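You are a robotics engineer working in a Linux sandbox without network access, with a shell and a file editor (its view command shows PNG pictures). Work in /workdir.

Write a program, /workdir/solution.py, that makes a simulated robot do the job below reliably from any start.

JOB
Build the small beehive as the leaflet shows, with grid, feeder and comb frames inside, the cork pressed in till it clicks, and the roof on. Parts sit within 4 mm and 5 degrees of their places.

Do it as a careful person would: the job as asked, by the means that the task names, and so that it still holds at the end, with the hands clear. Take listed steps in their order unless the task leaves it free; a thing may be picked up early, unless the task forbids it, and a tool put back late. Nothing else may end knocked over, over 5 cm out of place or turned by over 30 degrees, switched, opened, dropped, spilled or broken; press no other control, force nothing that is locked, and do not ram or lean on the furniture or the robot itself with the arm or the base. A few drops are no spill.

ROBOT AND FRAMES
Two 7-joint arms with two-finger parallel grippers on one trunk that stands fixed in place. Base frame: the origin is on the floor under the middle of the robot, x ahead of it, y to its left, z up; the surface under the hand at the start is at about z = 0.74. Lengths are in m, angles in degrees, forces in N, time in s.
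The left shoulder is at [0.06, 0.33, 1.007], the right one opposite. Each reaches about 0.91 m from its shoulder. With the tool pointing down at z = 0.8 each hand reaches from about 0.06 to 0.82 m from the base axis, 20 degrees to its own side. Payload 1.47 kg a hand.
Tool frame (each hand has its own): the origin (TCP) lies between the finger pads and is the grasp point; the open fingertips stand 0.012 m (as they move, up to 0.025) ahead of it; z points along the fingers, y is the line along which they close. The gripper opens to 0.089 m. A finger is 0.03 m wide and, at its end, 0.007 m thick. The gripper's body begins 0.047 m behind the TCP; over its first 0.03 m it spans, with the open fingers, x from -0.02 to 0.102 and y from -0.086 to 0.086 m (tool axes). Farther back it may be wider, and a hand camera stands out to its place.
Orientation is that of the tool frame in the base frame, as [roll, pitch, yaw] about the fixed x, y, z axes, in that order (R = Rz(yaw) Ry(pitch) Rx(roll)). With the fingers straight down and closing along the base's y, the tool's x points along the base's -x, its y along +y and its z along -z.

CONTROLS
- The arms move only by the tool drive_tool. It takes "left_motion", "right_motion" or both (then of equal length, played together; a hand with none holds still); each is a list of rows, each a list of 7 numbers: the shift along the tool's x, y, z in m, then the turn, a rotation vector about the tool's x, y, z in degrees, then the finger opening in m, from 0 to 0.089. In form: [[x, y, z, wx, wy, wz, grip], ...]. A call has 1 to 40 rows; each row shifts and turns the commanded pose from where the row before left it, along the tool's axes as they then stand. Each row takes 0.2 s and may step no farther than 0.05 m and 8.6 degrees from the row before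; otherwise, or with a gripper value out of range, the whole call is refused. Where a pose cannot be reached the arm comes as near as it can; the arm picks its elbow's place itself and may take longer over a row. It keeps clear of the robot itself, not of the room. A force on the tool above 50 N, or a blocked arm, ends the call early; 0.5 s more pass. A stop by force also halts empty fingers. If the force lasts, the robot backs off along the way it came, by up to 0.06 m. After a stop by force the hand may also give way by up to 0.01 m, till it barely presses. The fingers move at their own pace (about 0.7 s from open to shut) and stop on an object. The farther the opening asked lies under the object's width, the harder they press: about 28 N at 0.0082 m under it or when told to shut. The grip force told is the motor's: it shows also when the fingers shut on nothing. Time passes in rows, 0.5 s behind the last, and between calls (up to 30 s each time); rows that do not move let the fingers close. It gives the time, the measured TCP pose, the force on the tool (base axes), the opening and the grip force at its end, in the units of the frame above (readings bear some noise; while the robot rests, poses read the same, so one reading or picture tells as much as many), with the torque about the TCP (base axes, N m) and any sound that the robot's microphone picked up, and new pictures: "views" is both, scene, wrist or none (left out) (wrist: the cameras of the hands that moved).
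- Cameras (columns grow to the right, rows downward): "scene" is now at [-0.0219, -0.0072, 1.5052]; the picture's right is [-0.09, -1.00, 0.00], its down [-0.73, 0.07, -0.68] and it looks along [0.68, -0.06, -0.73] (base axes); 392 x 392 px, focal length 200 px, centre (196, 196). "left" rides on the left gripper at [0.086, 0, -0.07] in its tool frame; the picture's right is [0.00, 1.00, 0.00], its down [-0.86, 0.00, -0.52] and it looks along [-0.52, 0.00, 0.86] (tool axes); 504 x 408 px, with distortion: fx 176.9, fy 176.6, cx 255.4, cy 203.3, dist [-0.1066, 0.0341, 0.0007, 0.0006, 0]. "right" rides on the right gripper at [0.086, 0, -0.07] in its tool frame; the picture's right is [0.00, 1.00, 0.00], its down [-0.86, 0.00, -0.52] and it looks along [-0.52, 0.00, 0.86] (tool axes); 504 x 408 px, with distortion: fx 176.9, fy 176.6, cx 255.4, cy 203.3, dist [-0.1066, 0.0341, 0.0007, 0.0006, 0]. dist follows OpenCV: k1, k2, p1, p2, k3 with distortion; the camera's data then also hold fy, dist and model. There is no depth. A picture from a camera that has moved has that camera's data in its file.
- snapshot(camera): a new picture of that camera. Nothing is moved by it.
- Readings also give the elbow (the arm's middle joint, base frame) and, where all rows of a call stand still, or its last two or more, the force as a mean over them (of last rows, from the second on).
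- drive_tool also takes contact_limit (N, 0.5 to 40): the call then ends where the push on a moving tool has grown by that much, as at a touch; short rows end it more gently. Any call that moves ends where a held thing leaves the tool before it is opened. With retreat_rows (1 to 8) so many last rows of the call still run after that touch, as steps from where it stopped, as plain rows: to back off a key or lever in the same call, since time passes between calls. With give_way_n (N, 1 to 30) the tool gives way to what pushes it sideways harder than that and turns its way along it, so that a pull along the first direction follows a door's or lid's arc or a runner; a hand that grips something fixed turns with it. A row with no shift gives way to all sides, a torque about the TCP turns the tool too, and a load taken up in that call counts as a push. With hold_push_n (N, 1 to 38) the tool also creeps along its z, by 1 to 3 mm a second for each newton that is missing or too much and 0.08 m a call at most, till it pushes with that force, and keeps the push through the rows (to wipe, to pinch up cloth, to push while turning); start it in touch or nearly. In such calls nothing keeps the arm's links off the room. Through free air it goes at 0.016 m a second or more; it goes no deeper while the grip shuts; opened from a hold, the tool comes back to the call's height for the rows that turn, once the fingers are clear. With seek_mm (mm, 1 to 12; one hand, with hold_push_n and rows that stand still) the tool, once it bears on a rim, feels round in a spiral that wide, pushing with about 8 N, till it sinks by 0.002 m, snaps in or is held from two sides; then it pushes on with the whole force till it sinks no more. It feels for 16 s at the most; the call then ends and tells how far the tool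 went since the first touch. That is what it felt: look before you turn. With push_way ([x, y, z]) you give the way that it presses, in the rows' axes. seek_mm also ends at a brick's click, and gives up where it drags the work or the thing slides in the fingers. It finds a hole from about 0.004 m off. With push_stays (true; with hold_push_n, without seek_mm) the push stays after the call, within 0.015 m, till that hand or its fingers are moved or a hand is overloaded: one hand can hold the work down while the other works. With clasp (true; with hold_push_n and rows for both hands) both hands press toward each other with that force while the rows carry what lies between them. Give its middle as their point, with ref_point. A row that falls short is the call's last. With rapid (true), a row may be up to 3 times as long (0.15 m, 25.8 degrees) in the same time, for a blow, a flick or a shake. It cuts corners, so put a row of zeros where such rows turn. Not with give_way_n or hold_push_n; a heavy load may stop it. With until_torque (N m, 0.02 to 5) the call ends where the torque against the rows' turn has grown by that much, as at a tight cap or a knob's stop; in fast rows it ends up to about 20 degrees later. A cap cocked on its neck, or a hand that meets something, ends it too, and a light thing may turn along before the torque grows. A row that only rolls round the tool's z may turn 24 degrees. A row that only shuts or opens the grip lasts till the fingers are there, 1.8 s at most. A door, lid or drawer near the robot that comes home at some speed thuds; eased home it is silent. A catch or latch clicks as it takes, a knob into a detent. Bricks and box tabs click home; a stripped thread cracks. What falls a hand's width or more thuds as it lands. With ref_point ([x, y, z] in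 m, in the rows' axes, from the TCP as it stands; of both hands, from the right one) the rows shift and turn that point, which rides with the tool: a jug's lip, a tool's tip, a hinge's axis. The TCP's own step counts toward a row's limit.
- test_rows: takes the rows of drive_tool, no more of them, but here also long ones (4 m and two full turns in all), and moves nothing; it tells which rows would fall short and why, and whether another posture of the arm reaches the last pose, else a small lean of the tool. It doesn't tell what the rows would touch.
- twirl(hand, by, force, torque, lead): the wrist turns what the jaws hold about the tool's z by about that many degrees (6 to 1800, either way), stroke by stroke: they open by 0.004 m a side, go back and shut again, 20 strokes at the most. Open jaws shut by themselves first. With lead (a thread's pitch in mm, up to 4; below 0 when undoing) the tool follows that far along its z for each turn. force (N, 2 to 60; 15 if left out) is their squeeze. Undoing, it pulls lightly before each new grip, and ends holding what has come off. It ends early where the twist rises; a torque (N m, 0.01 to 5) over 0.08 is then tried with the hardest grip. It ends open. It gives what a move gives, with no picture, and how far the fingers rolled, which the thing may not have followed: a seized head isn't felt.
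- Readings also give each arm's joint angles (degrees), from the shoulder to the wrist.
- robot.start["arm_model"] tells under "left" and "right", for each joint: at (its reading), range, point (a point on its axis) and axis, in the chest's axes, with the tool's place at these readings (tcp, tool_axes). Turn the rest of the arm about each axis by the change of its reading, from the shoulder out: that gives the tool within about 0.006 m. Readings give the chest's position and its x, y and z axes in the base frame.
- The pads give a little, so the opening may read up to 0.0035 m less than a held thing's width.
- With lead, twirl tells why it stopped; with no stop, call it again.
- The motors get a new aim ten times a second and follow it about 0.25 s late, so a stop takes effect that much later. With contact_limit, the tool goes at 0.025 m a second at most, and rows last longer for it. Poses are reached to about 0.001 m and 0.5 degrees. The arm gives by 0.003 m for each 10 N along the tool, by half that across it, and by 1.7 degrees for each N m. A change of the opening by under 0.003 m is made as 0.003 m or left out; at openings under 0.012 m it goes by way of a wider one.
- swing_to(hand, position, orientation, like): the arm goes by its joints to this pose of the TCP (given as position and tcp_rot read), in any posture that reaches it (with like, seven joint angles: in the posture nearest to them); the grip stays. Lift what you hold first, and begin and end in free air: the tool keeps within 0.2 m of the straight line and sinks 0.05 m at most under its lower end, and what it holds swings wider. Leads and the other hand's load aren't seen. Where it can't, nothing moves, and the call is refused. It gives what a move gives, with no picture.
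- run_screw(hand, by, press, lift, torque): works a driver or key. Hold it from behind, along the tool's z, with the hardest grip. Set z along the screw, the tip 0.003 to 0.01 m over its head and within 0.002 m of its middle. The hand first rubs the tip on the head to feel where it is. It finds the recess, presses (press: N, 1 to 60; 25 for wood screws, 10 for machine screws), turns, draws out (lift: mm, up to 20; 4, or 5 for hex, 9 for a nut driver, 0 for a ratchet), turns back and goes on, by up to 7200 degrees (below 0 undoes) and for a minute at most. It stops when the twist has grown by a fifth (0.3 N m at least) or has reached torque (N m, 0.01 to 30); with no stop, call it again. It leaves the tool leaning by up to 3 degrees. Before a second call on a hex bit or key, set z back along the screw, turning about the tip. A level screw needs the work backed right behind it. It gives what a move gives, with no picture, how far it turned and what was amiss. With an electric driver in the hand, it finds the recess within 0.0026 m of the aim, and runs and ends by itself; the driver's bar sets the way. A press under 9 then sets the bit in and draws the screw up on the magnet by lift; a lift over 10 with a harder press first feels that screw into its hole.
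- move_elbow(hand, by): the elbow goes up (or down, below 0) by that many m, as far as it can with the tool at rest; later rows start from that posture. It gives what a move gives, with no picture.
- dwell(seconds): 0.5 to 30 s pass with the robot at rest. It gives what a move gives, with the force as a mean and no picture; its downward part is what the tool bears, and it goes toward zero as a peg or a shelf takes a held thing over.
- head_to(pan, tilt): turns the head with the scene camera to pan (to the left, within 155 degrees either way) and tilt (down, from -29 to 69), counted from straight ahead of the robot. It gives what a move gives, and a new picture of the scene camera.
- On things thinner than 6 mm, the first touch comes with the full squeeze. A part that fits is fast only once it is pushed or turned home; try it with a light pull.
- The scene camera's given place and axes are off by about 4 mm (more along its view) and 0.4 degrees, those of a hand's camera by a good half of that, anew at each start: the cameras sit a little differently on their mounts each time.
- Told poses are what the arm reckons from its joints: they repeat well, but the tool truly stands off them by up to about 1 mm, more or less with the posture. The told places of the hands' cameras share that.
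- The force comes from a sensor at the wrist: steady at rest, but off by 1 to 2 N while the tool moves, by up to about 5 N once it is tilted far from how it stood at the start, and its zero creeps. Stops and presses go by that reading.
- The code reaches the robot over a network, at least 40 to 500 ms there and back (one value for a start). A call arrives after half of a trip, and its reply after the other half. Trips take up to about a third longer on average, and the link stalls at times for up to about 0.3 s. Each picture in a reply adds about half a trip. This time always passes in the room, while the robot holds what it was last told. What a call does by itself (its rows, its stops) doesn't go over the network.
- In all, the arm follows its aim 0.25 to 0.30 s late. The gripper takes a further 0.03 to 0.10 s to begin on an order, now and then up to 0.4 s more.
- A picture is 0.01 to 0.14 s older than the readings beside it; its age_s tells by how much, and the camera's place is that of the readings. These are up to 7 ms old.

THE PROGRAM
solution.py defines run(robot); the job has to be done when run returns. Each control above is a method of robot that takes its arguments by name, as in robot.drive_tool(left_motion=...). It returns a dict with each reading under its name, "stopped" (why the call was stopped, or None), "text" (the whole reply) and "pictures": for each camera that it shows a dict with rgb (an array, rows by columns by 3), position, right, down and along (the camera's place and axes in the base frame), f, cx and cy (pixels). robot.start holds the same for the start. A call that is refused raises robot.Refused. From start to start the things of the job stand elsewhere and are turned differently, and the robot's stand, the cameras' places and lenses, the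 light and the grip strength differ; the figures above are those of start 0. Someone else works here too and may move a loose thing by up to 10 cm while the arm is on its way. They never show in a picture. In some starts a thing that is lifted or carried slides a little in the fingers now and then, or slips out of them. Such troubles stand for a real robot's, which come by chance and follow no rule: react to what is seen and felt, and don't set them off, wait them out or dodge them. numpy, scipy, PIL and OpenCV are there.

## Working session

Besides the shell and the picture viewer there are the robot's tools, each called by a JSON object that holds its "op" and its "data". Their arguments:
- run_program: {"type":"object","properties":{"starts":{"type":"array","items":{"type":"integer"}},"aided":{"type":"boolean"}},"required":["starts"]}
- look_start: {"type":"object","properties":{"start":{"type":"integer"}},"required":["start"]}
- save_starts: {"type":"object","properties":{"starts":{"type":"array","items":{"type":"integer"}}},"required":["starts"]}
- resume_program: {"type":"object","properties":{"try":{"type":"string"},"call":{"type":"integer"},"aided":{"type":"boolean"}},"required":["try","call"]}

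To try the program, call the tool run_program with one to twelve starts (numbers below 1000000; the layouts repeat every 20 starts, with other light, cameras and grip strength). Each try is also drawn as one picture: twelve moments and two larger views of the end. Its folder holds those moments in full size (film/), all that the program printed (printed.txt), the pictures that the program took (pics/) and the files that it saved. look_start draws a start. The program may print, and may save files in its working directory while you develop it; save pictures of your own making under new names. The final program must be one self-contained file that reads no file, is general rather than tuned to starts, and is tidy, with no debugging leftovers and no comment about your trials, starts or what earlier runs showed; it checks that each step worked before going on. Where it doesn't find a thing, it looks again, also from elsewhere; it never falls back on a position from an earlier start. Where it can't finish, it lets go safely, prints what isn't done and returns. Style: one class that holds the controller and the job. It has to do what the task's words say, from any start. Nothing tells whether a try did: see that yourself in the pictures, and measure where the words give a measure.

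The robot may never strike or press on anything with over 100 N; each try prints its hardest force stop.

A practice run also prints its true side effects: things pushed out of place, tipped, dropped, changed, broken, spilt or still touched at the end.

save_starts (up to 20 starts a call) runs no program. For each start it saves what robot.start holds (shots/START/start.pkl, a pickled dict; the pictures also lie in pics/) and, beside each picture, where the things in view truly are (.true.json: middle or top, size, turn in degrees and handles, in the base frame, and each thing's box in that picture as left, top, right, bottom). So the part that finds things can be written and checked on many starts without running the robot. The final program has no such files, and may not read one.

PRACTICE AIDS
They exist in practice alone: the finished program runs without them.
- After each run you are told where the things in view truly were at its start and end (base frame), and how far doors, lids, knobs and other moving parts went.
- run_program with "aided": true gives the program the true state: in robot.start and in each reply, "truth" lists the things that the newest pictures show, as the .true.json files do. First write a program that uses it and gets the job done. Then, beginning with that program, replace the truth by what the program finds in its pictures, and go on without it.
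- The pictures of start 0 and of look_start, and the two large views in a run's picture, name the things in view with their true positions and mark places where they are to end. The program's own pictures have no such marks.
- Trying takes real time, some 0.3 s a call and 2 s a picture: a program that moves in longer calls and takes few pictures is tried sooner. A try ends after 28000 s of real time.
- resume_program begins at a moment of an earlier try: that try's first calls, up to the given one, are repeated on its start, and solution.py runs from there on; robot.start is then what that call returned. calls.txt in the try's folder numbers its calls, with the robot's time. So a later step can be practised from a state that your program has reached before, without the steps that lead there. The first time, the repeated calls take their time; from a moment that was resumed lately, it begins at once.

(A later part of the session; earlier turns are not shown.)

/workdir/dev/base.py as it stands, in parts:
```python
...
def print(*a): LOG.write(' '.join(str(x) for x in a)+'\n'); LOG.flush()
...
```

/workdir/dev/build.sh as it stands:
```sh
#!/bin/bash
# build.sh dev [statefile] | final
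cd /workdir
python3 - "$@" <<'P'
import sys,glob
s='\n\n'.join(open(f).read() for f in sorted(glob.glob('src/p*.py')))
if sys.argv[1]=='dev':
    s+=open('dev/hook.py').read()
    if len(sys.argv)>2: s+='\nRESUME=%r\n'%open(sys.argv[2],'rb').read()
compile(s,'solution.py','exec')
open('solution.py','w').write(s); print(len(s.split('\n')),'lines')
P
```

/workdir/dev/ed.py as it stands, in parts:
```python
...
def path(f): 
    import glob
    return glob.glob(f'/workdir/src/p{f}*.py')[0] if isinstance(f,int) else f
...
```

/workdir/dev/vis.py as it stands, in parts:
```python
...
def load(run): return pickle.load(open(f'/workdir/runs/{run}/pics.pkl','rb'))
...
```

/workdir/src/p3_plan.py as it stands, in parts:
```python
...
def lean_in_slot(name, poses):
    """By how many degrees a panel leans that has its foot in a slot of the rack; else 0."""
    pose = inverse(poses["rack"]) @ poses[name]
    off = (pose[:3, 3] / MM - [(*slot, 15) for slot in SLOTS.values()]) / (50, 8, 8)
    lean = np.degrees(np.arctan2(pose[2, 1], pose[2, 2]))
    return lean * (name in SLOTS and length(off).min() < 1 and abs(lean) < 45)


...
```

{"op": "run_program", "data": {"starts": [600,603,612,617], "aided": true}}

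```text
start 600: the program ran to its end; ended at 136 s after 52 calls; force stops 0; side effects: none; picture: runs/063_start600/film.png
truly, at the start (base frame, m): hive floor middle [0.59, -0.112, 0.807], turned 76.0 degrees; yellow hive wall middle [0.601, 0.184, 0.8], turned -100.0 degrees; blue hive wall middle [0.663, 0.173, 0.8], turned -100.0 degrees; white hive wall middle [0.552, 0.308, 0.8], turned -100.0 degrees; white hive wall middle [0.527, 0.162, 0.8], turned -100.0 degrees; red queen grid middle [0.487, 0.319, 0.799], turned -100.0 degrees; comb frame middle [0.462, 0.173, 0.796], turned -100.0 degrees; comb frame middle [0.422, 0.33, 0.796], turned -100.0 degrees; comb frame middle [0.397, 0.184, 0.796], turned -100.0 degrees; green entrance gate middle [0.732, 0.336, 0.754], turned -83.0 degrees; bee feeder middle [0.392, -0.117, 0.782], turned -176.0 degrees; inner cover middle [0.4, -0.442, 0.753], turned -92.0 degrees; hive roof middle [0.613, -0.436, 0.775], turned -85.0 degrees; cork middle [0.409, -0.238, 0.752], turned 71.0 degrees; panel board middle [0.54, 0.235, 0.771], turned -100.0 degrees
truly, at the end (base frame, m): hive floor middle [0.59, -0.112, 0.807], turned 76.0 degrees; yellow hive wall middle [0.585, 0.193, 0.8], turned -98.0 degrees; blue hive wall middle [0.648, 0.184, 0.8], turned -98.0 degrees; white hive wall middle [0.532, 0.314, 0.8], turned -98.0 degrees; white hive wall middle [0.512, 0.169, 0.8], turned -98.0 degrees; red queen grid middle [0.467, 0.323, 0.799], turned -98.0 degrees; comb frame middle [0.446, 0.178, 0.796], turned -98.0 degrees; comb frame middle [0.397, 0.335, 0.796], turned -98.0 degrees; comb frame middle [0.381, 0.187, 0.796], turned -98.0 degrees; green entrance gate middle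 [0.719, 0.342, 0.754], turned -87.0 degrees; bee feeder middle [0.392, -0.117, 0.782], turned -176.0 degrees; inner cover middle [0.4, -0.442, 0.753], turned -92.0 degrees; hive roof middle [0.613, -0.436, 0.775], turned -85.0 degrees; cork middle [0.409, -0.238, 0.752], turned 71.0 degrees
the left hand was held up
the frame 2 has moved

start 603: the program ran to its end; ended at 278 s after 111 calls; force stops 2, the hardest at 50 N; side effects: none; picture: runs/063_start603/film.png
truly, at the start (base frame, m): hive floor middle [0.5, -0.196, 0.807], turned -89.0 degrees; yellow hive wall middle [0.561, 0.059, 0.8], turned -89.0 degrees; blue hive wall middle [0.624, 0.06, 0.8], turned -89.0 degrees; white hive wall middle [0.49, 0.172, 0.8], turned -89.0 degrees; white hive wall middle [0.492, 0.024, 0.8], turned -89.0 degrees; red queen grid middle [0.424, 0.171, 0.799], turned -89.0 degrees; comb frame middle [0.426, 0.023, 0.796], turned -89.0 degrees; comb frame middle [0.358, 0.17, 0.796], turned -89.0 degrees; comb frame middle [0.36, 0.022, 0.796], turned -89.0 degrees; green entrance gate middle [0.664, 0.2, 0.75], turned 163.0 degrees; bee feeder middle [0.329, -0.247, 0.782], turned -67.0 degrees; inner cover middle [0.324, -0.519, 0.753], turned -92.0 degrees; hive roof middle [0.56, -0.49, 0.775], turned -112.0 degrees; cork middle [0.638, -0.262, 0.752], turned 176.0 degrees; panel board middle [0.491, 0.098, 0.771], turned -89.0 degrees
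truly, at the end (base frame, m): hive floor middle [0.5, -0.196, 0.807], turned -89.0 degrees; yellow hive wall middle [0.56, 0.057, 0.8], turned -87.0 degrees; blue hive wall middle [0.622, 0.079, 0.8], turned -87.0 degrees; white hive wall middle [0.486, 0.154, 0.8], turned -87.0 degrees; white hive wall middle [0.492, 0.03, 0.8], turned -88.0 degrees; red queen grid middle [0.42, 0.16, 0.799], turned -87.0 degrees; comb frame middle [0.431, 0.022, 0.796], turned -87.0 degrees; comb frame middle [0.442, -0.7, 0.781], turned -89.0 degrees; comb frame middle [0.368, 0.012, 0.796], turned -87.0 degrees; green entrance gate middle [0.662, 0.19, 0.75], turned 156.0 degrees; bee feeder middle [0.329, -0.247, 0.782], turned -67.0 degrees; inner cover middle [0.324, -0.519, 0.753], turned -92.0 degrees; hive roof middle [0.56, -0.49, 0.775], turned -112.0 degrees; cork middle [0.638, -0.262, 0.752], turned 176.0 degrees
the frame 2 has left the fingers

start 612: the program ran to its end; ended at 253 s after 94 calls; force stops 0; side effects: none; picture: runs/063_start612/film.png
truly, at the start (base frame, m): hive floor middle [0.639, -0.125, 0.807], turned 162.0 degrees; yellow hive wall middle [0.653, 0.219, 0.8], turned -80.0 degrees; blue hive wall middle [0.716, 0.23, 0.8], turned -80.0 degrees; white hive wall middle [0.565, 0.318, 0.8], turned -80.0 degrees; white hive wall middle [0.592, 0.173, 0.8], turned -80.0 degrees; red queen grid middle [0.5, 0.306, 0.799], turned -80.0 degrees; comb frame middle [0.527, 0.161, 0.796], turned -80.0 degrees; comb frame middle [0.435, 0.294, 0.796], turned -80.0 degrees; comb frame middle [0.462, 0.149, 0.796], turned -80.0 degrees; green entrance gate middle [0.653, 0.436, 0.745], turned 74.0 degrees; bee feeder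 middle [0.444, -0.027, 0.782], turned 16.0 degrees; inner cover middle [0.446, -0.424, 0.753], turned -87.0 degrees; hive roof middle [0.681, -0.462, 0.775], turned 171.0 degrees; cork middle [0.431, -0.181, 0.752], turned 28.0 degrees; panel board middle [0.578, 0.246, 0.771], turned -80.0 degrees
truly, at the end (base frame, m): hive floor middle [0.639, -0.125, 0.807], turned 162.0 degrees; yellow hive wall middle [0.626, 0.219, 0.8], turned -77.0 degrees; blue hive wall middle [0.685, 0.243, 0.8], turned -77.0 degrees; white hive wall middle [0.542, 0.306, 0.8], turned -77.0 degrees; white hive wall middle [0.576, 0.176, 0.8], turned -77.0 degrees; red queen grid middle [0.443, 0.274, 0.785], turned -77.0 degrees; comb frame middle [0.505, 0.167, 0.796], turned -77.0 degrees; comb frame middle [0.396, 0.281, 0.794], turned -77.0 degrees; comb frame middle [0.44, 0.153, 0.796], turned -77.0 degrees; green entrance gate middle [0.649, 0.449, 0.745], turned 74.0 degrees; bee feeder middle [0.444, -0.027, 0.782], turned 16.0 degrees; inner cover middle [0.446, -0.424, 0.753], turned -87.0 degrees; hive roof middle [0.681, -0.462, 0.775], turned 171.0 degrees; cork middle [0.431, -0.181, 0.752], turned 28.0 degrees
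the frame 3 has left the fingers
the frame 2 has moved

start 617: the program ran to its end; ended at 139 s after 49 calls; force stops 0; side effects: none; picture: runs/063_start617/film.png
truly, at the start (base frame, m): hive floor middle [0.52, -0.129, 0.807], turned -98.0 degrees; yellow hive wall middle [0.542, 0.153, 0.8], turned -90.0 degrees; blue hive wall middle [0.606, 0.154, 0.8], turned -90.0 degrees; white hive wall middle [0.472, 0.267, 0.8], turned -90.0 degrees; white hive wall middle [0.473, 0.119, 0.8], turned -90.0 degrees; red queen grid middle [0.406, 0.266, 0.799], turned -90.0 degrees; comb frame middle [0.407, 0.118, 0.796], turned -90.0 degrees; comb frame middle [0.34, 0.266, 0.796], turned -90.0 degrees; comb frame middle [0.341, 0.118, 0.796], turned -90.0 degrees; green entrance gate middle [0.626, 0.34, 0.755], turned 30.0 degrees; bee feeder middle [0.299, -0.044, 0.782], turned 8.0 degrees; inner cover middle [0.379, -0.395, 0.753], turned -86.0 degrees; hive roof middle [0.628, -0.457, 0.775], turned 4.0 degrees; cork middle [0.377, -0.228, 0.752], turned -173.0 degrees; panel board middle [0.473, 0.193, 0.771], turned -90.0 degrees; leaflet middle [0.824, -0.135, 0.873], turned -90.0 degrees
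truly, at the end (base frame, m): hive floor middle [0.52, -0.129, 0.807], turned -98.0 degrees; yellow hive wall middle [0.525, 0.158, 0.8], turned -88.0 degrees; blue hive wall middle [0.589, 0.16, 0.8], turned -88.0 degrees; white hive wall middle [0.453, 0.269, 0.8], turned -88.0 degrees; white hive wall middle [0.458, 0.122, 0.8], turned -88.0 degrees; red queen grid middle [0.387, 0.267, 0.799], turned -88.0 degrees; comb frame middle [0.392, 0.12, 0.796], turned -88.0 degrees; comb frame middle [0.316, 0.265, 0.796], turned -88.0 degrees; comb frame middle [0.326, 0.117, 0.796], turned -88.0 degrees; green entrance gate middle [0.613, 0.346, 0.754], turned 18.0 degrees; bee feeder middle [0.299, -0.044, 0.782], turned 8.0 degrees; inner cover middle [0.379, -0.395, 0.753], turned -86.0 degrees; hive roof middle [0.628, -0.457, 0.775], turned 4.0 degrees; cork middle [0.377, -0.228, 0.752], turned -173.0 degrees; panel board middle [0.455, 0.195, 0.771], turned -88.0 degrees
the right hand was held up
the right hand was held up
e "solution.py", line 1586, in clear_hands
    self.park(hand)
    ~~~~~~~~~^^^^^^
  File "solution.py", line 1579, in park
    self.withdraw(hand)
    ~~~~~~~~~~~~~^^^^^^
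  File "solution.py", line 1567, in withdraw
    self.rise(hand)
    ~~~~~~~~~^^^^^^
  File "solution.py", line 1522, in rise
    self.move(hand, *climb(hand, self.tool(hand), height=height)[1:], step=0.045)
    ~~~~~~~~~^^^^^^^^^^^^^^^^^^^^^^^^^^^^^^^^^^^^^^^^^^^^^^^^^^^^^^^^^^^^^^^^^^^^
  File "solution.py", line 1505, in move
    raise Blocked(f"the {hand} hand was held up")
<run_path>.Blocked: the right hand was held up
```

```bash
cd /workdir && for s in 600 603 612 617; do echo "== $s"; sed -n '/ took /,$p' runs/063_start$s/log.txt | grep -vE " find |swing|mounts" | cut -c1-190 | head -48; done
```

```text
== 600
[40 108s]  took frame 3 w 0.0156 force 27.4
[41 111s]    . drive l 8  [0.3916, 0.3372, 0.833] F [6.8, -0.4, 6.6] M [0.21, 0.5, 0.31] w 0.0179
[41 111s] TILTED frame 3 0.0 [6.8, -0.4, 6.6]
[42 113s]    . drive l 1  [0.3917, 0.337, 0.8331] F [0.0, -0.3, -0.1] M [0.04, 0.0, 0.01] w 0.0258
[43 115s]    . drive l 7  [0.3639, 0.3402, 0.8733] F [-0.2, -0.1, -0.3] M [0.01, -0.04, -0.01] w 0.0258
[43 115s] SETBACK the left hand was held up
[43 115s]  plan frame 2 0.1 right w16 lean0 (-0.0 0.0 79.0 0.0 180.0 0.0)
[44 118s]    . drive l 10  [0.4348, 0.3382, 1.061] F [-0.2, -0.3, -0.4] M [0.04, -0.06, 0.01] w 0.0258
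[45 120s]    . drive l 1  [0.4351, 0.3397, 1.0608] F [0.0, -0.2, -0.3] M [0.03, -0.03, 0.01] w 0.0889
[49 130s]    . drive r 10  [0.3957, 0.184, 0.9544] F [-0.1, 0.0, 0.1] M [-0.01, -0.02, 0.01] w 0.0889
[50 130s]  m4 r | frame 2 1.00 (0.3 -14.4 0.0 0.0 0.0 2.1) 
[50 130s] SETBACK the frame 2 has moved
[51 133s]    . drive r 10  [0.3956, 0.1842, 1.0594] F [0.0, -0.2, -0.1] M [0.03, 0.0, 0.01] w 0.0889
[52 135s] END [] cpu 48 stack (0.238, 47, [-0.0239, -0.378, 1.2892])
== 603
[41 112s]  took frame 3 w 0.0155 force 27.8
[42 115s]    . drive r 8  [0.3225, 0.1713, 0.8362] F [-1.7, 1.0, 0.9] M [-0.11, -0.12, -0.03] w 0.0165
[42 115s]   ! stopped in row 8 (right hand): the force on the tool passed its limit at 50 N (the readings are from after the stop); the commanded pose is now the measured one []
[42 115s] TILTED frame 3 0.0 [-1.7, 1.0, 0.9]
[43 116s]    . drive r 1  [0.3192, 0.1757, 0.8418] F [0.6, 0.2, 0.5] M [-0.08, -0.01, -0.01] w 0.026
[43 116s]   ! stopped in row 1 (right hand): the force on the tool passed its limit at 50 N (the readings are from after the stop); the commanded pose is now the measured one []
[44 118s]    . drive r 7  [0.2967, 0.1748, 0.8864] F [0.1, 0.0, 0.1] M [-0.04, 0.02, 0.0] w 0.0245
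[45 121s]    . drive r 10  [0.2967, 0.1748, 1.0598] F [0.5, 0.1, -0.1] M [-0.04, 0.06, -0.01] w 0.0245
[46 123s]    . drive r 1  [0.2968, 0.1751, 1.06] F [0.5, 0.0, 0.1] M [-0.04, 0.06, 0.0] w 0.0887
[62 152s]    . drive l 10  [0.4198, 0.02, 1.06] F [-0.1, -0.1, -0.3] M [0.0, -0.02, -0.01] w 0.0887
[75 177s]    . drive r 10  [0.4194, -0.0205, 1.0601] F [0.1, 0.3, 0.1] M [-0.05, 0.02, 0.0] w 0.0887
[76 179s] LEAN frame 3 9.586731266357166 (-74.0 -132.8 16.0 9.6 0.2 -0.1)
[76 179s]  plan frame 3 0.1 right w16 lean0 (-0.0 0.0 79.0 0.0 180.0 0.0)
[79 217s]    . drive r 10  [0.3319, 0.1736, 0.9534] F [0.0, -0.1, 0.3] M [0.0, 0.01, 0.01] w 0.0887
[80 217s]  m5 r | frame 3 1.00 (0.8 -1.4 0.5 -0.2 -0.9 0.1) 
[81 219s]    . drive r 1  [0.3318, 0.1738, 0.9537] F [0.0, -0.1, 0.2] M [0.0, 0.01, 0.01] w 0.026
[82 221s]    . drive r 8  [0.3302, 0.1752, 0.8833] F [-0.1, 0.0, 0.2] M [-0.03, 0.0, 0.0] w 0.026
[83 221s]  m6 rr | frame 3 1.00 (-0.1 1.7 0.1 1.3 0.3 -0.1) 
[84 224s]    . drive r 3 {'contact_limit': 6} [0.3385, 0.1751, 0.8345] F [-0.2, 0.5, 0.4] M [-0.1, -0.03, -0.01] w 0.026
[85 225s]    . drive r 1  [0.3384, 0.1749, 0.8341] F [-0.3, 0.0, 0.4] M [0.0, -0.03, 0.01] w 0.0155
[85 225s]  took frame 3 w 0.0155 force 28.1
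[86 227s]    . drive r 5 {'contact_limit': 12} [0.3524, 0.1755, 0.8391] F [-1.2, 0.3, 0.0] M [0.0, 0.03, 0.04] w 0.0155
[87 228s]    . drive r 1 {'contact_limit': 15} [0.3525, 0.1756, 0.8529] F [0.0, 0.3, -0.2] M [-0.05, 0.0, 0.0] w 0.0155
[88 231s]    . drive r 10  [0.3525, 0.1756, 0.9894] F [0.0, 0.4, 0.0] M [-0.06, 0.0, 0.0] w 0.0155
[88 231s] LIFTED [0.0, 0.4, 0.0]
[89 234s]    . drive r 10  [0.3521, 0.1763, 1.0593] F [-0.3, 0.1, -0.2] M [-0.02, -0.05, 0.0] w 0.0155
[92 241s]    . drive r 10  [0.4412, -0.6985, 0.8397] F [-0.4, 0.4, 0.0] M [-0.07, -0.05, 0.0] w 0.0155
[93 243s]    . drive r 10 {'contact_limit': 5} [0.4416, -0.6986, 0.8199] F [-0.1, 0.1, 0.4] M [-0.04, -0.02, 0.01] w 0.0155
[93 243s]    . ! stopped in row 6 (right hand): the force on the tool changed by as much as was asked []
[94 244s]    . drive r 1  [0.4416, -0.6986, 0.8199] F [-0.2, 0.2, 0.5] M [-0.03, -0.03, 0.0] w 0.0232
[95 246s]    . drive r 7  [0.4413, -0.6981, 0.8698] F [-0.1, 0.2, 0.1] M [-0.03, -0.01, 0.0] w 0.0232
[95 246s]  plan frame 2 0.1 right w16 lean0 (-0.0 0.0 79.0 0.0 180.0 0.0)
[96 250s]    . drive r 10  [0.4404, -0.6991, 1.0588] F [-0.3, 0.1, -0.2] M [-0.03, -0.06, 0.0] w 0.0232
[97 251s]    . drive r 1  [0.4403, -0.699, 1.0595] F [-0.4, 0.3, 0.1] M [-0.04, -0.07, 0.0] w 0.0887
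[100 259s]    . drive r 10  [0.3573, 0.0274, 0.9549] F [-0.1, 0.1, 0.1] M [-0.02, -0.02, 0.0] w 0.0887
[101 259s]  m7 r | frame 2 0.98 (1.0 -0.8 -0.0 0.0 0.0 0.1) 
[102 261s]    . drive r 1  [0.3566, 0.0272, 0.9541] F [0.0, 0.2, 0.2] M [-0.03, -0.02, 0.0] w 0.0255
[103 264s]    . drive r 8  [0.3571, 0.0256, 0.8833] F [-0.3, 0.2, 0.3] M [-0.04, -0.04, 0.0] w 0.0255
[104 264s]  m8 r | frame 2 0.97 (-0.0 0.1 -0.0 0.0 0.0 -0.0) 
[105 266s]    . drive r 3 {'contact_limit': 6} [0.3565, 0.0256, 0.835] F [0.0, 0.4, 0.2] M [-0.05, -0.01, 0.0] w 0.0255
[106 268s]    . drive r 1  [0.3563, 0.0255, 0.8351] F [-0.2, 0.2, 0.2] M [-0.03, -0.04, 0.0] w 0.0155
[106 268s]  took frame 2 w 0.0155 force 27.9
[107 270s]    . drive r 8  [0.3895, 0.0291, 0.836] F [-0.9, 2.3, 1.8] M [0.42, 0.08, 0.4] w 0.016
[107 270s]   ! stopped in row 8 (right hand): the held thing left the tool; the commanded pose is now the measured one []
[107 270s] SETBACK the frame 2 has left the fingers
[108 272s]    . drive r 1  [0.3893, 0.0272, 0.8345] F [-0.4, 0.0, 0.6] M [0.01, -0.08, 0.0] w 0.0235
[109 274s]    . drive r 10  [0.39, 0.0272, 1.06] F [-0.5, 0.1, -0.2] M [0.01, -0.06, 0.0] w 0.0235
[110 276s]    . drive r 1  [0.3902, 0.027, 1.0599] F [-0.4, 0.1, 0.2] M [0.01, -0.06, 0.01] w 0.0887
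== 612
[41 116s]  took frame 3 w 0.0157 force 27.7
[42 118s]    . drive r 8  [0.3999, 0.2895, 0.8327] F [-13.5, 7.2, 14.2] M [2.1, 1.43, -0.96] w 0.0159
[42 118s] TILTED frame 3 25.833132388874354 [-13.5, 7.2, 14.2]
[43 120s]    . drive r 1  [0.399, 0.2896, 0.8335] F [-0.8, -0.4, 1.1] M [-0.02, -0.04, -0.04] w 0.024
[44 123s]    . drive r 7  [0.3797, 0.2833, 0.8739] F [-0.5, -0.4, 0.8] M [-0.01, -0.01, -0.03] w 0.0235
[45 125s]    . drive r 10  [0.3792, 0.2841, 1.0597] F [-0.7, 0.0, 0.8] M [-0.06, -0.02, -0.06] w 0.0235
[46 127s]    . drive r 1  [0.3791, 0.2843, 1.0601] F [-0.6, -0.5, 0.6] M [0.01, -0.03, -0.02] w 0.0883
[61 156s]    . drive l 10  [0.42, 0.0197, 1.0592] F [-1.2, -0.2, 0.1] M [0.05, -0.19, -0.01] w 0.0888
[74 181s]    . drive r 10  [0.4199, -0.0203, 1.0599] F [-0.3, -0.4, -0.1] M [0.05, -0.03, -0.01] w 0.0883
[75 183s] LEAN frame 3 10.129171687862048 (-71.2 -133.0 16.1 10.1 0.0 -0.1)
[75 183s]  plan frame 3 0.2 right w16 lean0 (0.1 0.0 79.0 -0.0 -172.5 -0.0)
[78 222s]    . drive r 10  [0.4086, 0.281, 0.9522] F [-0.7, -0.2, 0.5] M [0.0, -0.09, -0.02] w 0.0883
[79 222s]  m5 r | frame 3 1.00 (-0.5 -0.5 0.3 -0.3 -0.0 -0.0) 
[80 224s]    . drive r 1  [0.4086, 0.2811, 0.9524] F [-0.7, 0.0, 0.4] M [-0.03, -0.1, -0.02] w 0.0265
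[81 226s]    . drive r 7  [0.4093, 0.2816, 0.8831] F [-0.4, -0.4, 0.5] M [0.04, -0.06, -0.01] w 0.0265
[82 226s]  m6 rr | frame 3 1.00 (-1.1 -0.5 0.5 -0.4 0.7 0.1) 
[83 229s]    . drive r 3 {'contact_limit': 6} [0.4155, 0.2904, 0.8346] F [-0.5, -0.1, 0.6] M [-0.01, -0.06, -0.02] w 0.0265
[84 231s]    . drive r 1  [0.416, 0.2901, 0.8346] F [0.4, -0.2, 0.8] M [0.04, -0.1, -0.2] w 0.0157
[84 231s]  took frame 3 w 0.0157 force 27.7
[85 232s]    . drive r 3 {'contact_limit': 12} [0.4277, 0.2919, 0.8356] F [-1.4, -2.1, -2.6] M [0.0, -0.01, -0.06] w 0.0157
[86 233s]    . drive r 1 {'contact_limit': 15} [0.4288, 0.2923, 0.8517] F [2.2, -0.5, -7.8] M [0.09, -0.21, 0.02] w 0.0157
[87 236s]    . drive r 10  [0.4217, 0.281, 0.9801] F [-0.3, 0.2, -0.4] M [-0.03, -0.04, 0.0] w 0.0
[87 236s]   ! heard: thud / stopped in row 10 (right hand): the held thing left the tool; the commanded pose is now the measured one ['heard']
[87 236s] SETBACK the frame 3 has left the fingers
[87 236s]  plan frame 2 0.0 right w16 lean0 (-0.0 0.0 79.0 0.0 180.0 0.0)
[88 240s]    . drive r 10  [0.403, 0.2518, 1.0586] F [-0.5, -0.1, -0.7] M [0.01, -0.06, 0.0] w 0.0
[89 241s]    . drive r 1  [0.4033, 0.2517, 1.0602] F [-0.2, -0.3, -0.1] M [0.03, -0.02, -0.01] w 0.0888
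[91 247s]    . drive r 10  [0.4569, 0.1615, 0.9543] F [-0.1, -0.1, 0.2] M [0.01, -0.01, 0.0] w 0.0888
[92 247s]  m7 r | frame 2 0.93 (6.7 -15.8 0.2 0.1 0.1 1.9) 
[92 247s] SETBACK the frame 2 has moved
[93 250s]    . drive r 10  [0.4566, 0.1612, 1.0593] F [-0.1, 0.1, -0.6] M [-0.02, -0.01, -0.01] w 0.0888
[94 253s] END [] cpu 118 stack (0.228, 76, [-0.0171, -0.3779, 1.2899])
== 617
[42 126s]  took frame 3 w 0.0156 force 28.0
[43 129s]    . drive r 8  [0.3107, 0.2656, 0.8326] F [6.6, 0.4, 4.0] M [-0.21, 0.39, 0.41] w 0.0184
[43 129s] TILTED frame 3 25.199999999999996 [6.6, 0.4, 4.0]
[44 131s]    . drive r 1  [0.3101, 0.2652, 0.8326] F [-0.1, 0.2, -0.3] M [-0.03, -0.03, -0.01] w 0.0264
[45 133s]    . drive r 7  [0.2893, 0.2659, 0.8614] F [-0.1, 0.2, -0.2] M [-0.03, -0.02, -0.02] w 0.0264
[45 133s]   ! right hand out of reach, approached as far as the arm can: row 6 (row 6: the arm would meet the other arm; short by 0.006 m and 0.0 degrees) []
[45 133s] SETBACK the right hand was held up
[45 133s]  plan frame 2 0.1 right w16 lean0 (-0.0 0.0 79.0 0.0 180.0 0.0)
[46 136s]    . drive r 10  [0.2894, 0.2659, 0.8635] F [-0.3, 0.0, -0.3] M [-0.01, -0.06, 0.0] w 0.0264
[46 136s]   ! right hand out of reach, approached as far as the arm can: row 1 (row 1: the arm would meet the other arm; short by 0.007 m and 0.0 degrees) []
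[46 136s] SETBACK the right hand was held up
[47 137s]    . drive r 10  [0.2894, 0.2659, 0.8633] F [-0.4, 0.1, -0.4] M [-0.02, -0.08, -0.01] w 0.0264
[47 137s]   ! right hand out of reach, approached as far as the arm can: row 1 (row 1: the arm would meet the other arm; short by 0.01 m and 0.0 degrees) []
[47 137s] SETBACK the right hand was held up
[48 138s]    . drive r 4  [0.2894, 0.2659, 0.8634] F [-0.3, 0.1, -0.4] M [-0.02, -0.08, -0.01] w 0.0264
[48 138s]   ! right hand out of reach, approached as far as the arm can: row 1 (row 1: the arm would meet the other arm; short by 0.008 m and 0.0 degrees) []
[49 139s]    . drive r 10  [0.2894, 0.2659, 0.8634] F [-0.3, 0.0, -0.3] M [-0.01, -0.07, -0.01] w 0.0264
[49 139s]   ! right hand out of reach, approached as far as the arm can: row 1 (row 1: the arm would meet the other arm; short by 0.01 m and 0.0 degrees) []
[49 139s] SETBACK the right hand was held up
[49 139s] Traceback (most recent call last):
  File "solution.py", line 1574, in park
    self.withdraw(hand)
    ~~~~~~~~~~~~~^^^^^^
  File "solution.py", line 1567, in withdraw
    self.rise(hand)
    ~~~~~~~~~^^^^^^
  File "solution.py", line 1522, in rise
    self.move(hand, *climb(hand, self.tool(hand), height=height)[1:], step=0.045)
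    ~~~~~~~~~^^^^^^^^^^^^^^^^^^^^^^^^^^^^^^^^^^^^^^^^^^^^^^^^^^^^^^^^^^^^^^^^^^^^
  File "solution.py", line 1505, in move
    raise Blocked(f"the {hand} hand was held up")
<run_path>.Blocked: the right hand was held up

During handling of the above exception, another exception occurred:

Traceback (most recent call last):
  File "solution.py", line 2189, in run
    try: b.run()
         ~~~~~^^
  File "solution.py", line 2205, in _run
    s.clear_hands()
    ~~~~~~~~~~~~~^^
  File "solution.py", line 1586, in clear_hands
    self.park(hand)
    ~~~~~~~~~^^^^^^
  File "solution.py", line 1579, in park
    self.withdraw(hand)
    ~~~~~~~~~~~~~^^^^^^
```

```bash
cd /workdir; cp -r src dev/src_bak21; dev/build.sh dev runs/062_start597/state536.pkl && echo "LAST=8" >> solution.py; sed -n 533,538p runs/062_start597/calls.txt
```

```text
2194 lines
533 1373.4 s drive_tool
534 1374.8 s drive_tool
535 1376.2 s drive_tool
536 1378.2 s dwell
537 1381.0 s drive_tool
538 1382.5 s drive_tool
```

{"op": "resume_program", "data": {"try": "062_start597", "call": 536, "aided": true}}

```text
start 597: the program ran to its end; ended at 1917 s after 220 calls; force stops 0; side effects: none; picture: runs/064_start597/film.png
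truly, at the start (base frame, m): hive floor middle [0.52, -0.129, 0.807], turned -98.0 degrees; yellow hive wall middle [0.542, 0.153, 0.8], turned -90.0 degrees; blue hive wall middle [0.606, 0.154, 0.8], turned -90.0 degrees; white hive wall middle [0.472, 0.267, 0.8], turned -90.0 degrees; white hive wall middle [0.473, 0.119, 0.8], turned -90.0 degrees; red queen grid middle [0.406, 0.266, 0.799], turned -90.0 degrees; comb frame middle [0.407, 0.118, 0.796], turned -90.0 degrees; comb frame middle [0.34, 0.266, 0.796], turned -90.0 degrees; comb frame middle [0.341, 0.118, 0.796], turned -90.0 degrees; green entrance gate middle [0.626, 0.34, 0.755], turned 30.0 degrees; bee feeder middle [0.299, -0.044, 0.782], turned 8.0 degrees; inner cover middle [0.379, -0.395, 0.753], turned -86.0 degrees; hive roof middle [0.628, -0.457, 0.775], turned 4.0 degrees; cork middle [0.377, -0.228, 0.752], turned -173.0 degrees; panel board middle [0.473, 0.193, 0.771], turned -90.0 degrees; leaflet middle [0.824, -0.135, 0.873], turned -90.0 degrees
truly, at the end (base frame, m): hive floor middle [0.52, -0.129, 0.807], turned -98.0 degrees; yellow hive wall middle [0.472, -0.122, 0.8], turned -98.0 degrees; blue hive wall middle [0.594, -0.14, 0.8], turned -98.0 degrees; white hive wall middle [0.549, -0.029, 0.8], turned 172.0 degrees; white hive wall middle [0.52, -0.232, 0.8], turned 172.0 degrees; red queen grid middle [0.53, -0.166, 0.799], turned -8.0 degrees; comb frame middle [0.545, -0.064, 0.804], turned 172.0 degrees; comb frame middle [0.535, -0.136, 0.804], turned 172.0 degrees; comb frame middle [0.54, -0.099, 0.804], turned -8.0 degrees; green entrance gate middle [0.624, 0.341, 0.754], turned 27.0 degrees; bee feeder middle [0.525, -0.199, 0.797], turned 82.0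 degrees; inner cover middle [0.379, -0.395, 0.753], turned -86.0 degrees; hive roof middle [0.628, -0.457, 0.775], turned 4.0 degrees; cork middle [0.377, -0.228, 0.752], turned -173.0 degrees
Setback: the frame 2 has left the fingers.
Stopped: enough.
Not done: gate, cover, cork, roof.
```

```bash
cd /workdir; grep -E "find m1 (frame|rack)" runs/064_start597/log.txt | cut -c1-150; grep -A4 " took " runs/064_start597/log.txt | cut -c1-170; grep -E "INPLACE.*True" runs/064_start597/log.txt | cut -c1-150; python - <<'P'
import sys; sys.path.insert(0,'/workdir/dev')
from tr import *
import glob
for f in sorted(glob.glob('/workdir/runs/064_start597/m0*.pkl'))[1:12]:
    d=pickle.load(open(f,'rb')); P=d['after']['poses']; print(f[-8:],d['names'],[(n,round(float(lean_in_slot(n,P)))) for n in ('frame 1','frame 2','frame 3') if n in P])
P
```

```text
[32 1444s]  find m1 rack True (474.0 191.0 771.5 0.0 0.0 -89.2) 0.76
[32 1444s]  find m1 frame 2 True (381.6 122.8 792.5 29.7 29.9 86.8) 0.86
[32 1444s]  find m1 frame 3 True (324.1 263.2 792.9 18.2 -17.6 -87.9) 0.74
[32 1444s]  find m1 frame 1 True (413.7 116.0 797.3 -5.8 6.0 -89.3) 0.70
[41 1494s]  took frame 3 w 0.016 force 28.0
[42 1496s]    . drive r 6 {'contact_limit': 12} [0.3338, 0.2643, 0.8349] F [-0.2, 0.3, -0.2] M [-0.03, 0.0, 0.01] w 0.0156
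[43 1497s]    . drive r 1 {'contact_limit': 15} [0.3342, 0.2643, 0.8502] F [-0.3, 0.2, -0.4] M [-0.03, -0.02, 0.01] w 0.0156
[44 1501s]    . drive r 10  [0.334, 0.264, 0.9887] F [0.0, 0.5, -0.2] M [-0.06, 0.03, 0.01] w 0.0156
[44 1501s]  plan frame 3 0.6 right w16 lean0 (-0.0 0.0 79.0 0.0 180.0 0.0)
--
[75 1572s]  took frame 2 w 0.0085 force 27.7
[76 1573s]    . drive l 1 {'contact_limit': 15} [0.3804, 0.1962, 0.8134] F [-0.7, 0.2, -3.0] M [0.15, -0.02, -0.15] w 0.0081
[77 1576s]    . drive l 10  [0.3802, 0.198, 0.9535] F [0.4, 0.5, -0.8] M [-0.12, -0.04, -0.06] w 0.0
[77 1576s]   ! stopped in row 10 (left hand): the held thing left the tool; the commanded pose is now the measured one []
[77 1576s] SETBACK the frame 2 has left the fingers
--
[121 1696s]  took frame 2 w 0.082 force 28.3
[122 1697s]    . drive l 1 {'contact_limit': 15} [0.4209, 0.146, 0.8574] F [-0.2, 0.4, -1.0] M [-0.08, -0.08, -0.03] w 0.082
[123 1700s]    . drive l 10  [0.4212, 0.1463, 1.0036] F [0.3, 0.3, -1.1] M [-0.05, 0.0, -0.04] w 0.082
[123 1700s]  plan frame 2 5.4 left w82 lean0 (49.4 9.4 41.0 84.9 -35.2 -35.2) right w16 lean0 (-0.0 0.0 79.0 0.0 180.0 0.0)
[123 1700s]  route 9
--
[135 1719s]  took frame 2 w 0.0156 force 27.5
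[136 1720s]    . drive l 1  [0.5203, 0.2497, 1.0493] F [0.2, 0.2, -0.7] M [-0.09, -0.03, -0.05] w 0.0888
[137 1724s]    . drive l 14  [0.5204, 0.3283, 1.127] F [0.1, 0.4, -0.4] M [-0.09, -0.04, -0.04] w 0.0888
[138 1726s]    . swing l 0  [0.3004, 0.5198, 1.0596] F [0.0, 0.3, -0.4] M [-0.06, -0.03, -0.02] w 0.0888
[138 1726s]  plan frame 2 0.6 right w16 lean0 (-0.0 0.0 79.0 0.0 180.0 0.0)
--
[196 1862s]  took frame 1 w 0.0156 force 27.6
[197 1864s]    . drive l 9 {'contact_limit': 12} [0.403, 0.114, 0.8417] F [0.9, -0.2, -0.7] M [0.01, 0.0, 0.0] w 0.0156
[198 1866s]    . drive l 1 {'contact_limit': 15} [0.4029, 0.1143, 0.8569] F [0.2, -0.1, -1.0] M [0.02, 0.0, -0.03] w 0.0156
[199 1869s]    . drive l 10  [0.4025, 0.1142, 0.9904] F [0.0, 0.0, -1.1] M [0.01, -0.02, -0.03] w 0.0156
[199 1869s]  plan frame 1 0.6 left w16 lean0 (-0.0 0.0 79.0 0.0 180.0 0.0)
[63 1543s] INPLACE frame 3 True (-0.5 1.1 0.0 0.0 -0.1 -0.3) truth [-0.8  0.8  0. ] yaw 0 tilt 0
[157 1770s] INPLACE frame 2 True (-0.4 0.0 0.1 0.1 -0.3 -0.2) truth [-0.6 -0.5  0. ] yaw 0 tilt 0
[217 1909s] INPLACE frame 1 True (-1.0 0.3 -0.0 -0.0 -0.0 -0.3) truth [-0.5  0.1  0. ] yaw 0 tilt 0
m002.pkl ['frame 3'] [('frame 1', -8), ('frame 2', 0), ('frame 3', 20)]
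m003.pkl ['frame 3'] [('frame 1', -8), ('frame 2', 0), ('frame 3', 20)]
m004.pkl ['frame 3', 'hive'] [('frame 1', -8), ('frame 2', 0), ('frame 3', 0)]
m005.pkl ['frame 3', 'hive'] [('frame 1', -8), ('frame 2', 0), ('frame 3', 0)]
m006.pkl ['frame 3', 'hive'] [('frame 1', -8), ('frame 2', 0), ('frame 3', 0)]
m007.pkl ['frame 2'] [('frame 1', -8), ('frame 2', 0), ('frame 3', 0)]
m008.pkl ['frame 2'] [('frame 1', -8), ('frame 2', 0), ('frame 3', 0)]
m009.pkl ['hive'] [('frame 1', -8), ('frame 2', 0), ('frame 3', 0)]
m010.pkl ['frame 2'] [('frame 1', -26), ('frame 2', 0), ('frame 3', 0)]
m011.pkl ['frame 2'] [('frame 1', -26), ('frame 2', 0), ('frame 3', 0)]
m012.pkl ['frame 2'] [('frame 1', -26), ('frame 2', 0), ('frame 3', 0)]
```

```bash
cd /workdir && dev/build.sh final && cp solution.py dev/final_v7.py && diff dev/final_v6.py solution.py; awk '{ if (length>m) m=length } END {print "max line", m}' solution.py
```

```text
2097 lines
643,644c643,646
<     """From 0 to 1, how well a thing rests on the others: neither sunk into them nor afloat."""
<     room = clearance(poses[name], model(name)["cores"], opaque(without(poses, name)) + [TABLE_TOP])
---
>     """From 0 to 1, how well a thing rests on the others: neither sunk into them nor afloat.
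>     Hive floor and rack take the parts along when they move, so these say nothing about them."""
>     others = without(poses, name, *PLACES if name in ("hive", "rack") else ())
>     room = clearance(poses[name], model(name)["cores"], opaque(others) + [TABLE_TOP])
831c833,837
<     """A plate that looks the same upside down has its foot low, and near where it came down."""
---
>     """Tells look-alike poses apart.  The rack has not been turned end for end; a plate has its
>     foot low, and near where it came down."""
>     former = pose if former is None else former
>     if name == "rack":
>         return min(pose, flipped(name, pose, "z"), key=lambda way: angle_between(way, former))
834d839
<     former = pose if former is None else former
995a1001,1008
> def lean_in_slot(name, poses):
>     """By how many degrees a panel leans that has its foot in a slot of the rack; else 0."""
>     pose = inverse(poses["rack"]) @ poses[name]
>     off = (pose[:3, 3] / MM - [(*slot, 15) for slot in SLOTS.values()]) / (50, 8, 8)
>     lean = np.degrees(np.arctan2(pose[2, 1], pose[2, 2]))
>     return lean * (name in SLOTS and length(off).min() < 1 and abs(lean) < 45)
> 
> 
1299a1313,1319
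> def snags(name, poses, drag):
>     """Whether a part would run into something, and take that along, if it were dragged."""
>     way = np.array([shift(*share * drag) for share in np.linspace(0, 1, 25)]) @ poses[name]
>     room = clearance(way, model(name)["cores"], opaque(without(poses, name)))
>     return room.min() < min(room[0] - MM, -5 * MM)
> 
> 
1309c1329,1330
<     drags = np.array([(poses["hive"] @ turn("z", bearing))[:3, 0] * far
---
>     base = poses["rack" if stands_on(name, "rack", poses) else "hive"]
>     drags = np.array([(base @ turn("z", bearing))[:3, 0] * far
1317,1319c1338
<         way = np.array([shift(*share * drag) for share in np.linspace(0, 1, 6)])
<         if flaw > least or clearance(way[1:] @ pose, model(name)["cores"],
<                                      opaque(others)).min() < -5 * MM:
---
>         if flaw > least or snags(name, poses, drag):
1320a1340
>         way = np.array([shift(*share * drag) for share in np.linspace(0, 1, 6)])
1766c1786
<         if not -0.004 < self.width(hand) - grip.width < 0.002:
---
>         if not -0.004 < min(self.width(hand), WIDE_OPEN) - grip.width < 0.002:
1815a1836,1843
>     def unjam(self, name, hand):
>         """Stands a held panel upright in its slot; askew, it would lift the rack with it."""
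>         pose, lean = self.poses[name], lean_in_slot(name, self.poses)
>         if abs(lean) > 8:
>             self.drive(hand, [shift(z=2 * MM * share) @ pose @ turn("x", -lean * share)
>                               @ inverse(pose) @ self.tool(hand) for share in (1 / 3, 2 / 3, 1)],
>                        0.005, contact_limit=12)
> 
1819a1848
>         self.unjam(name, grip.hand)
max line 100
```

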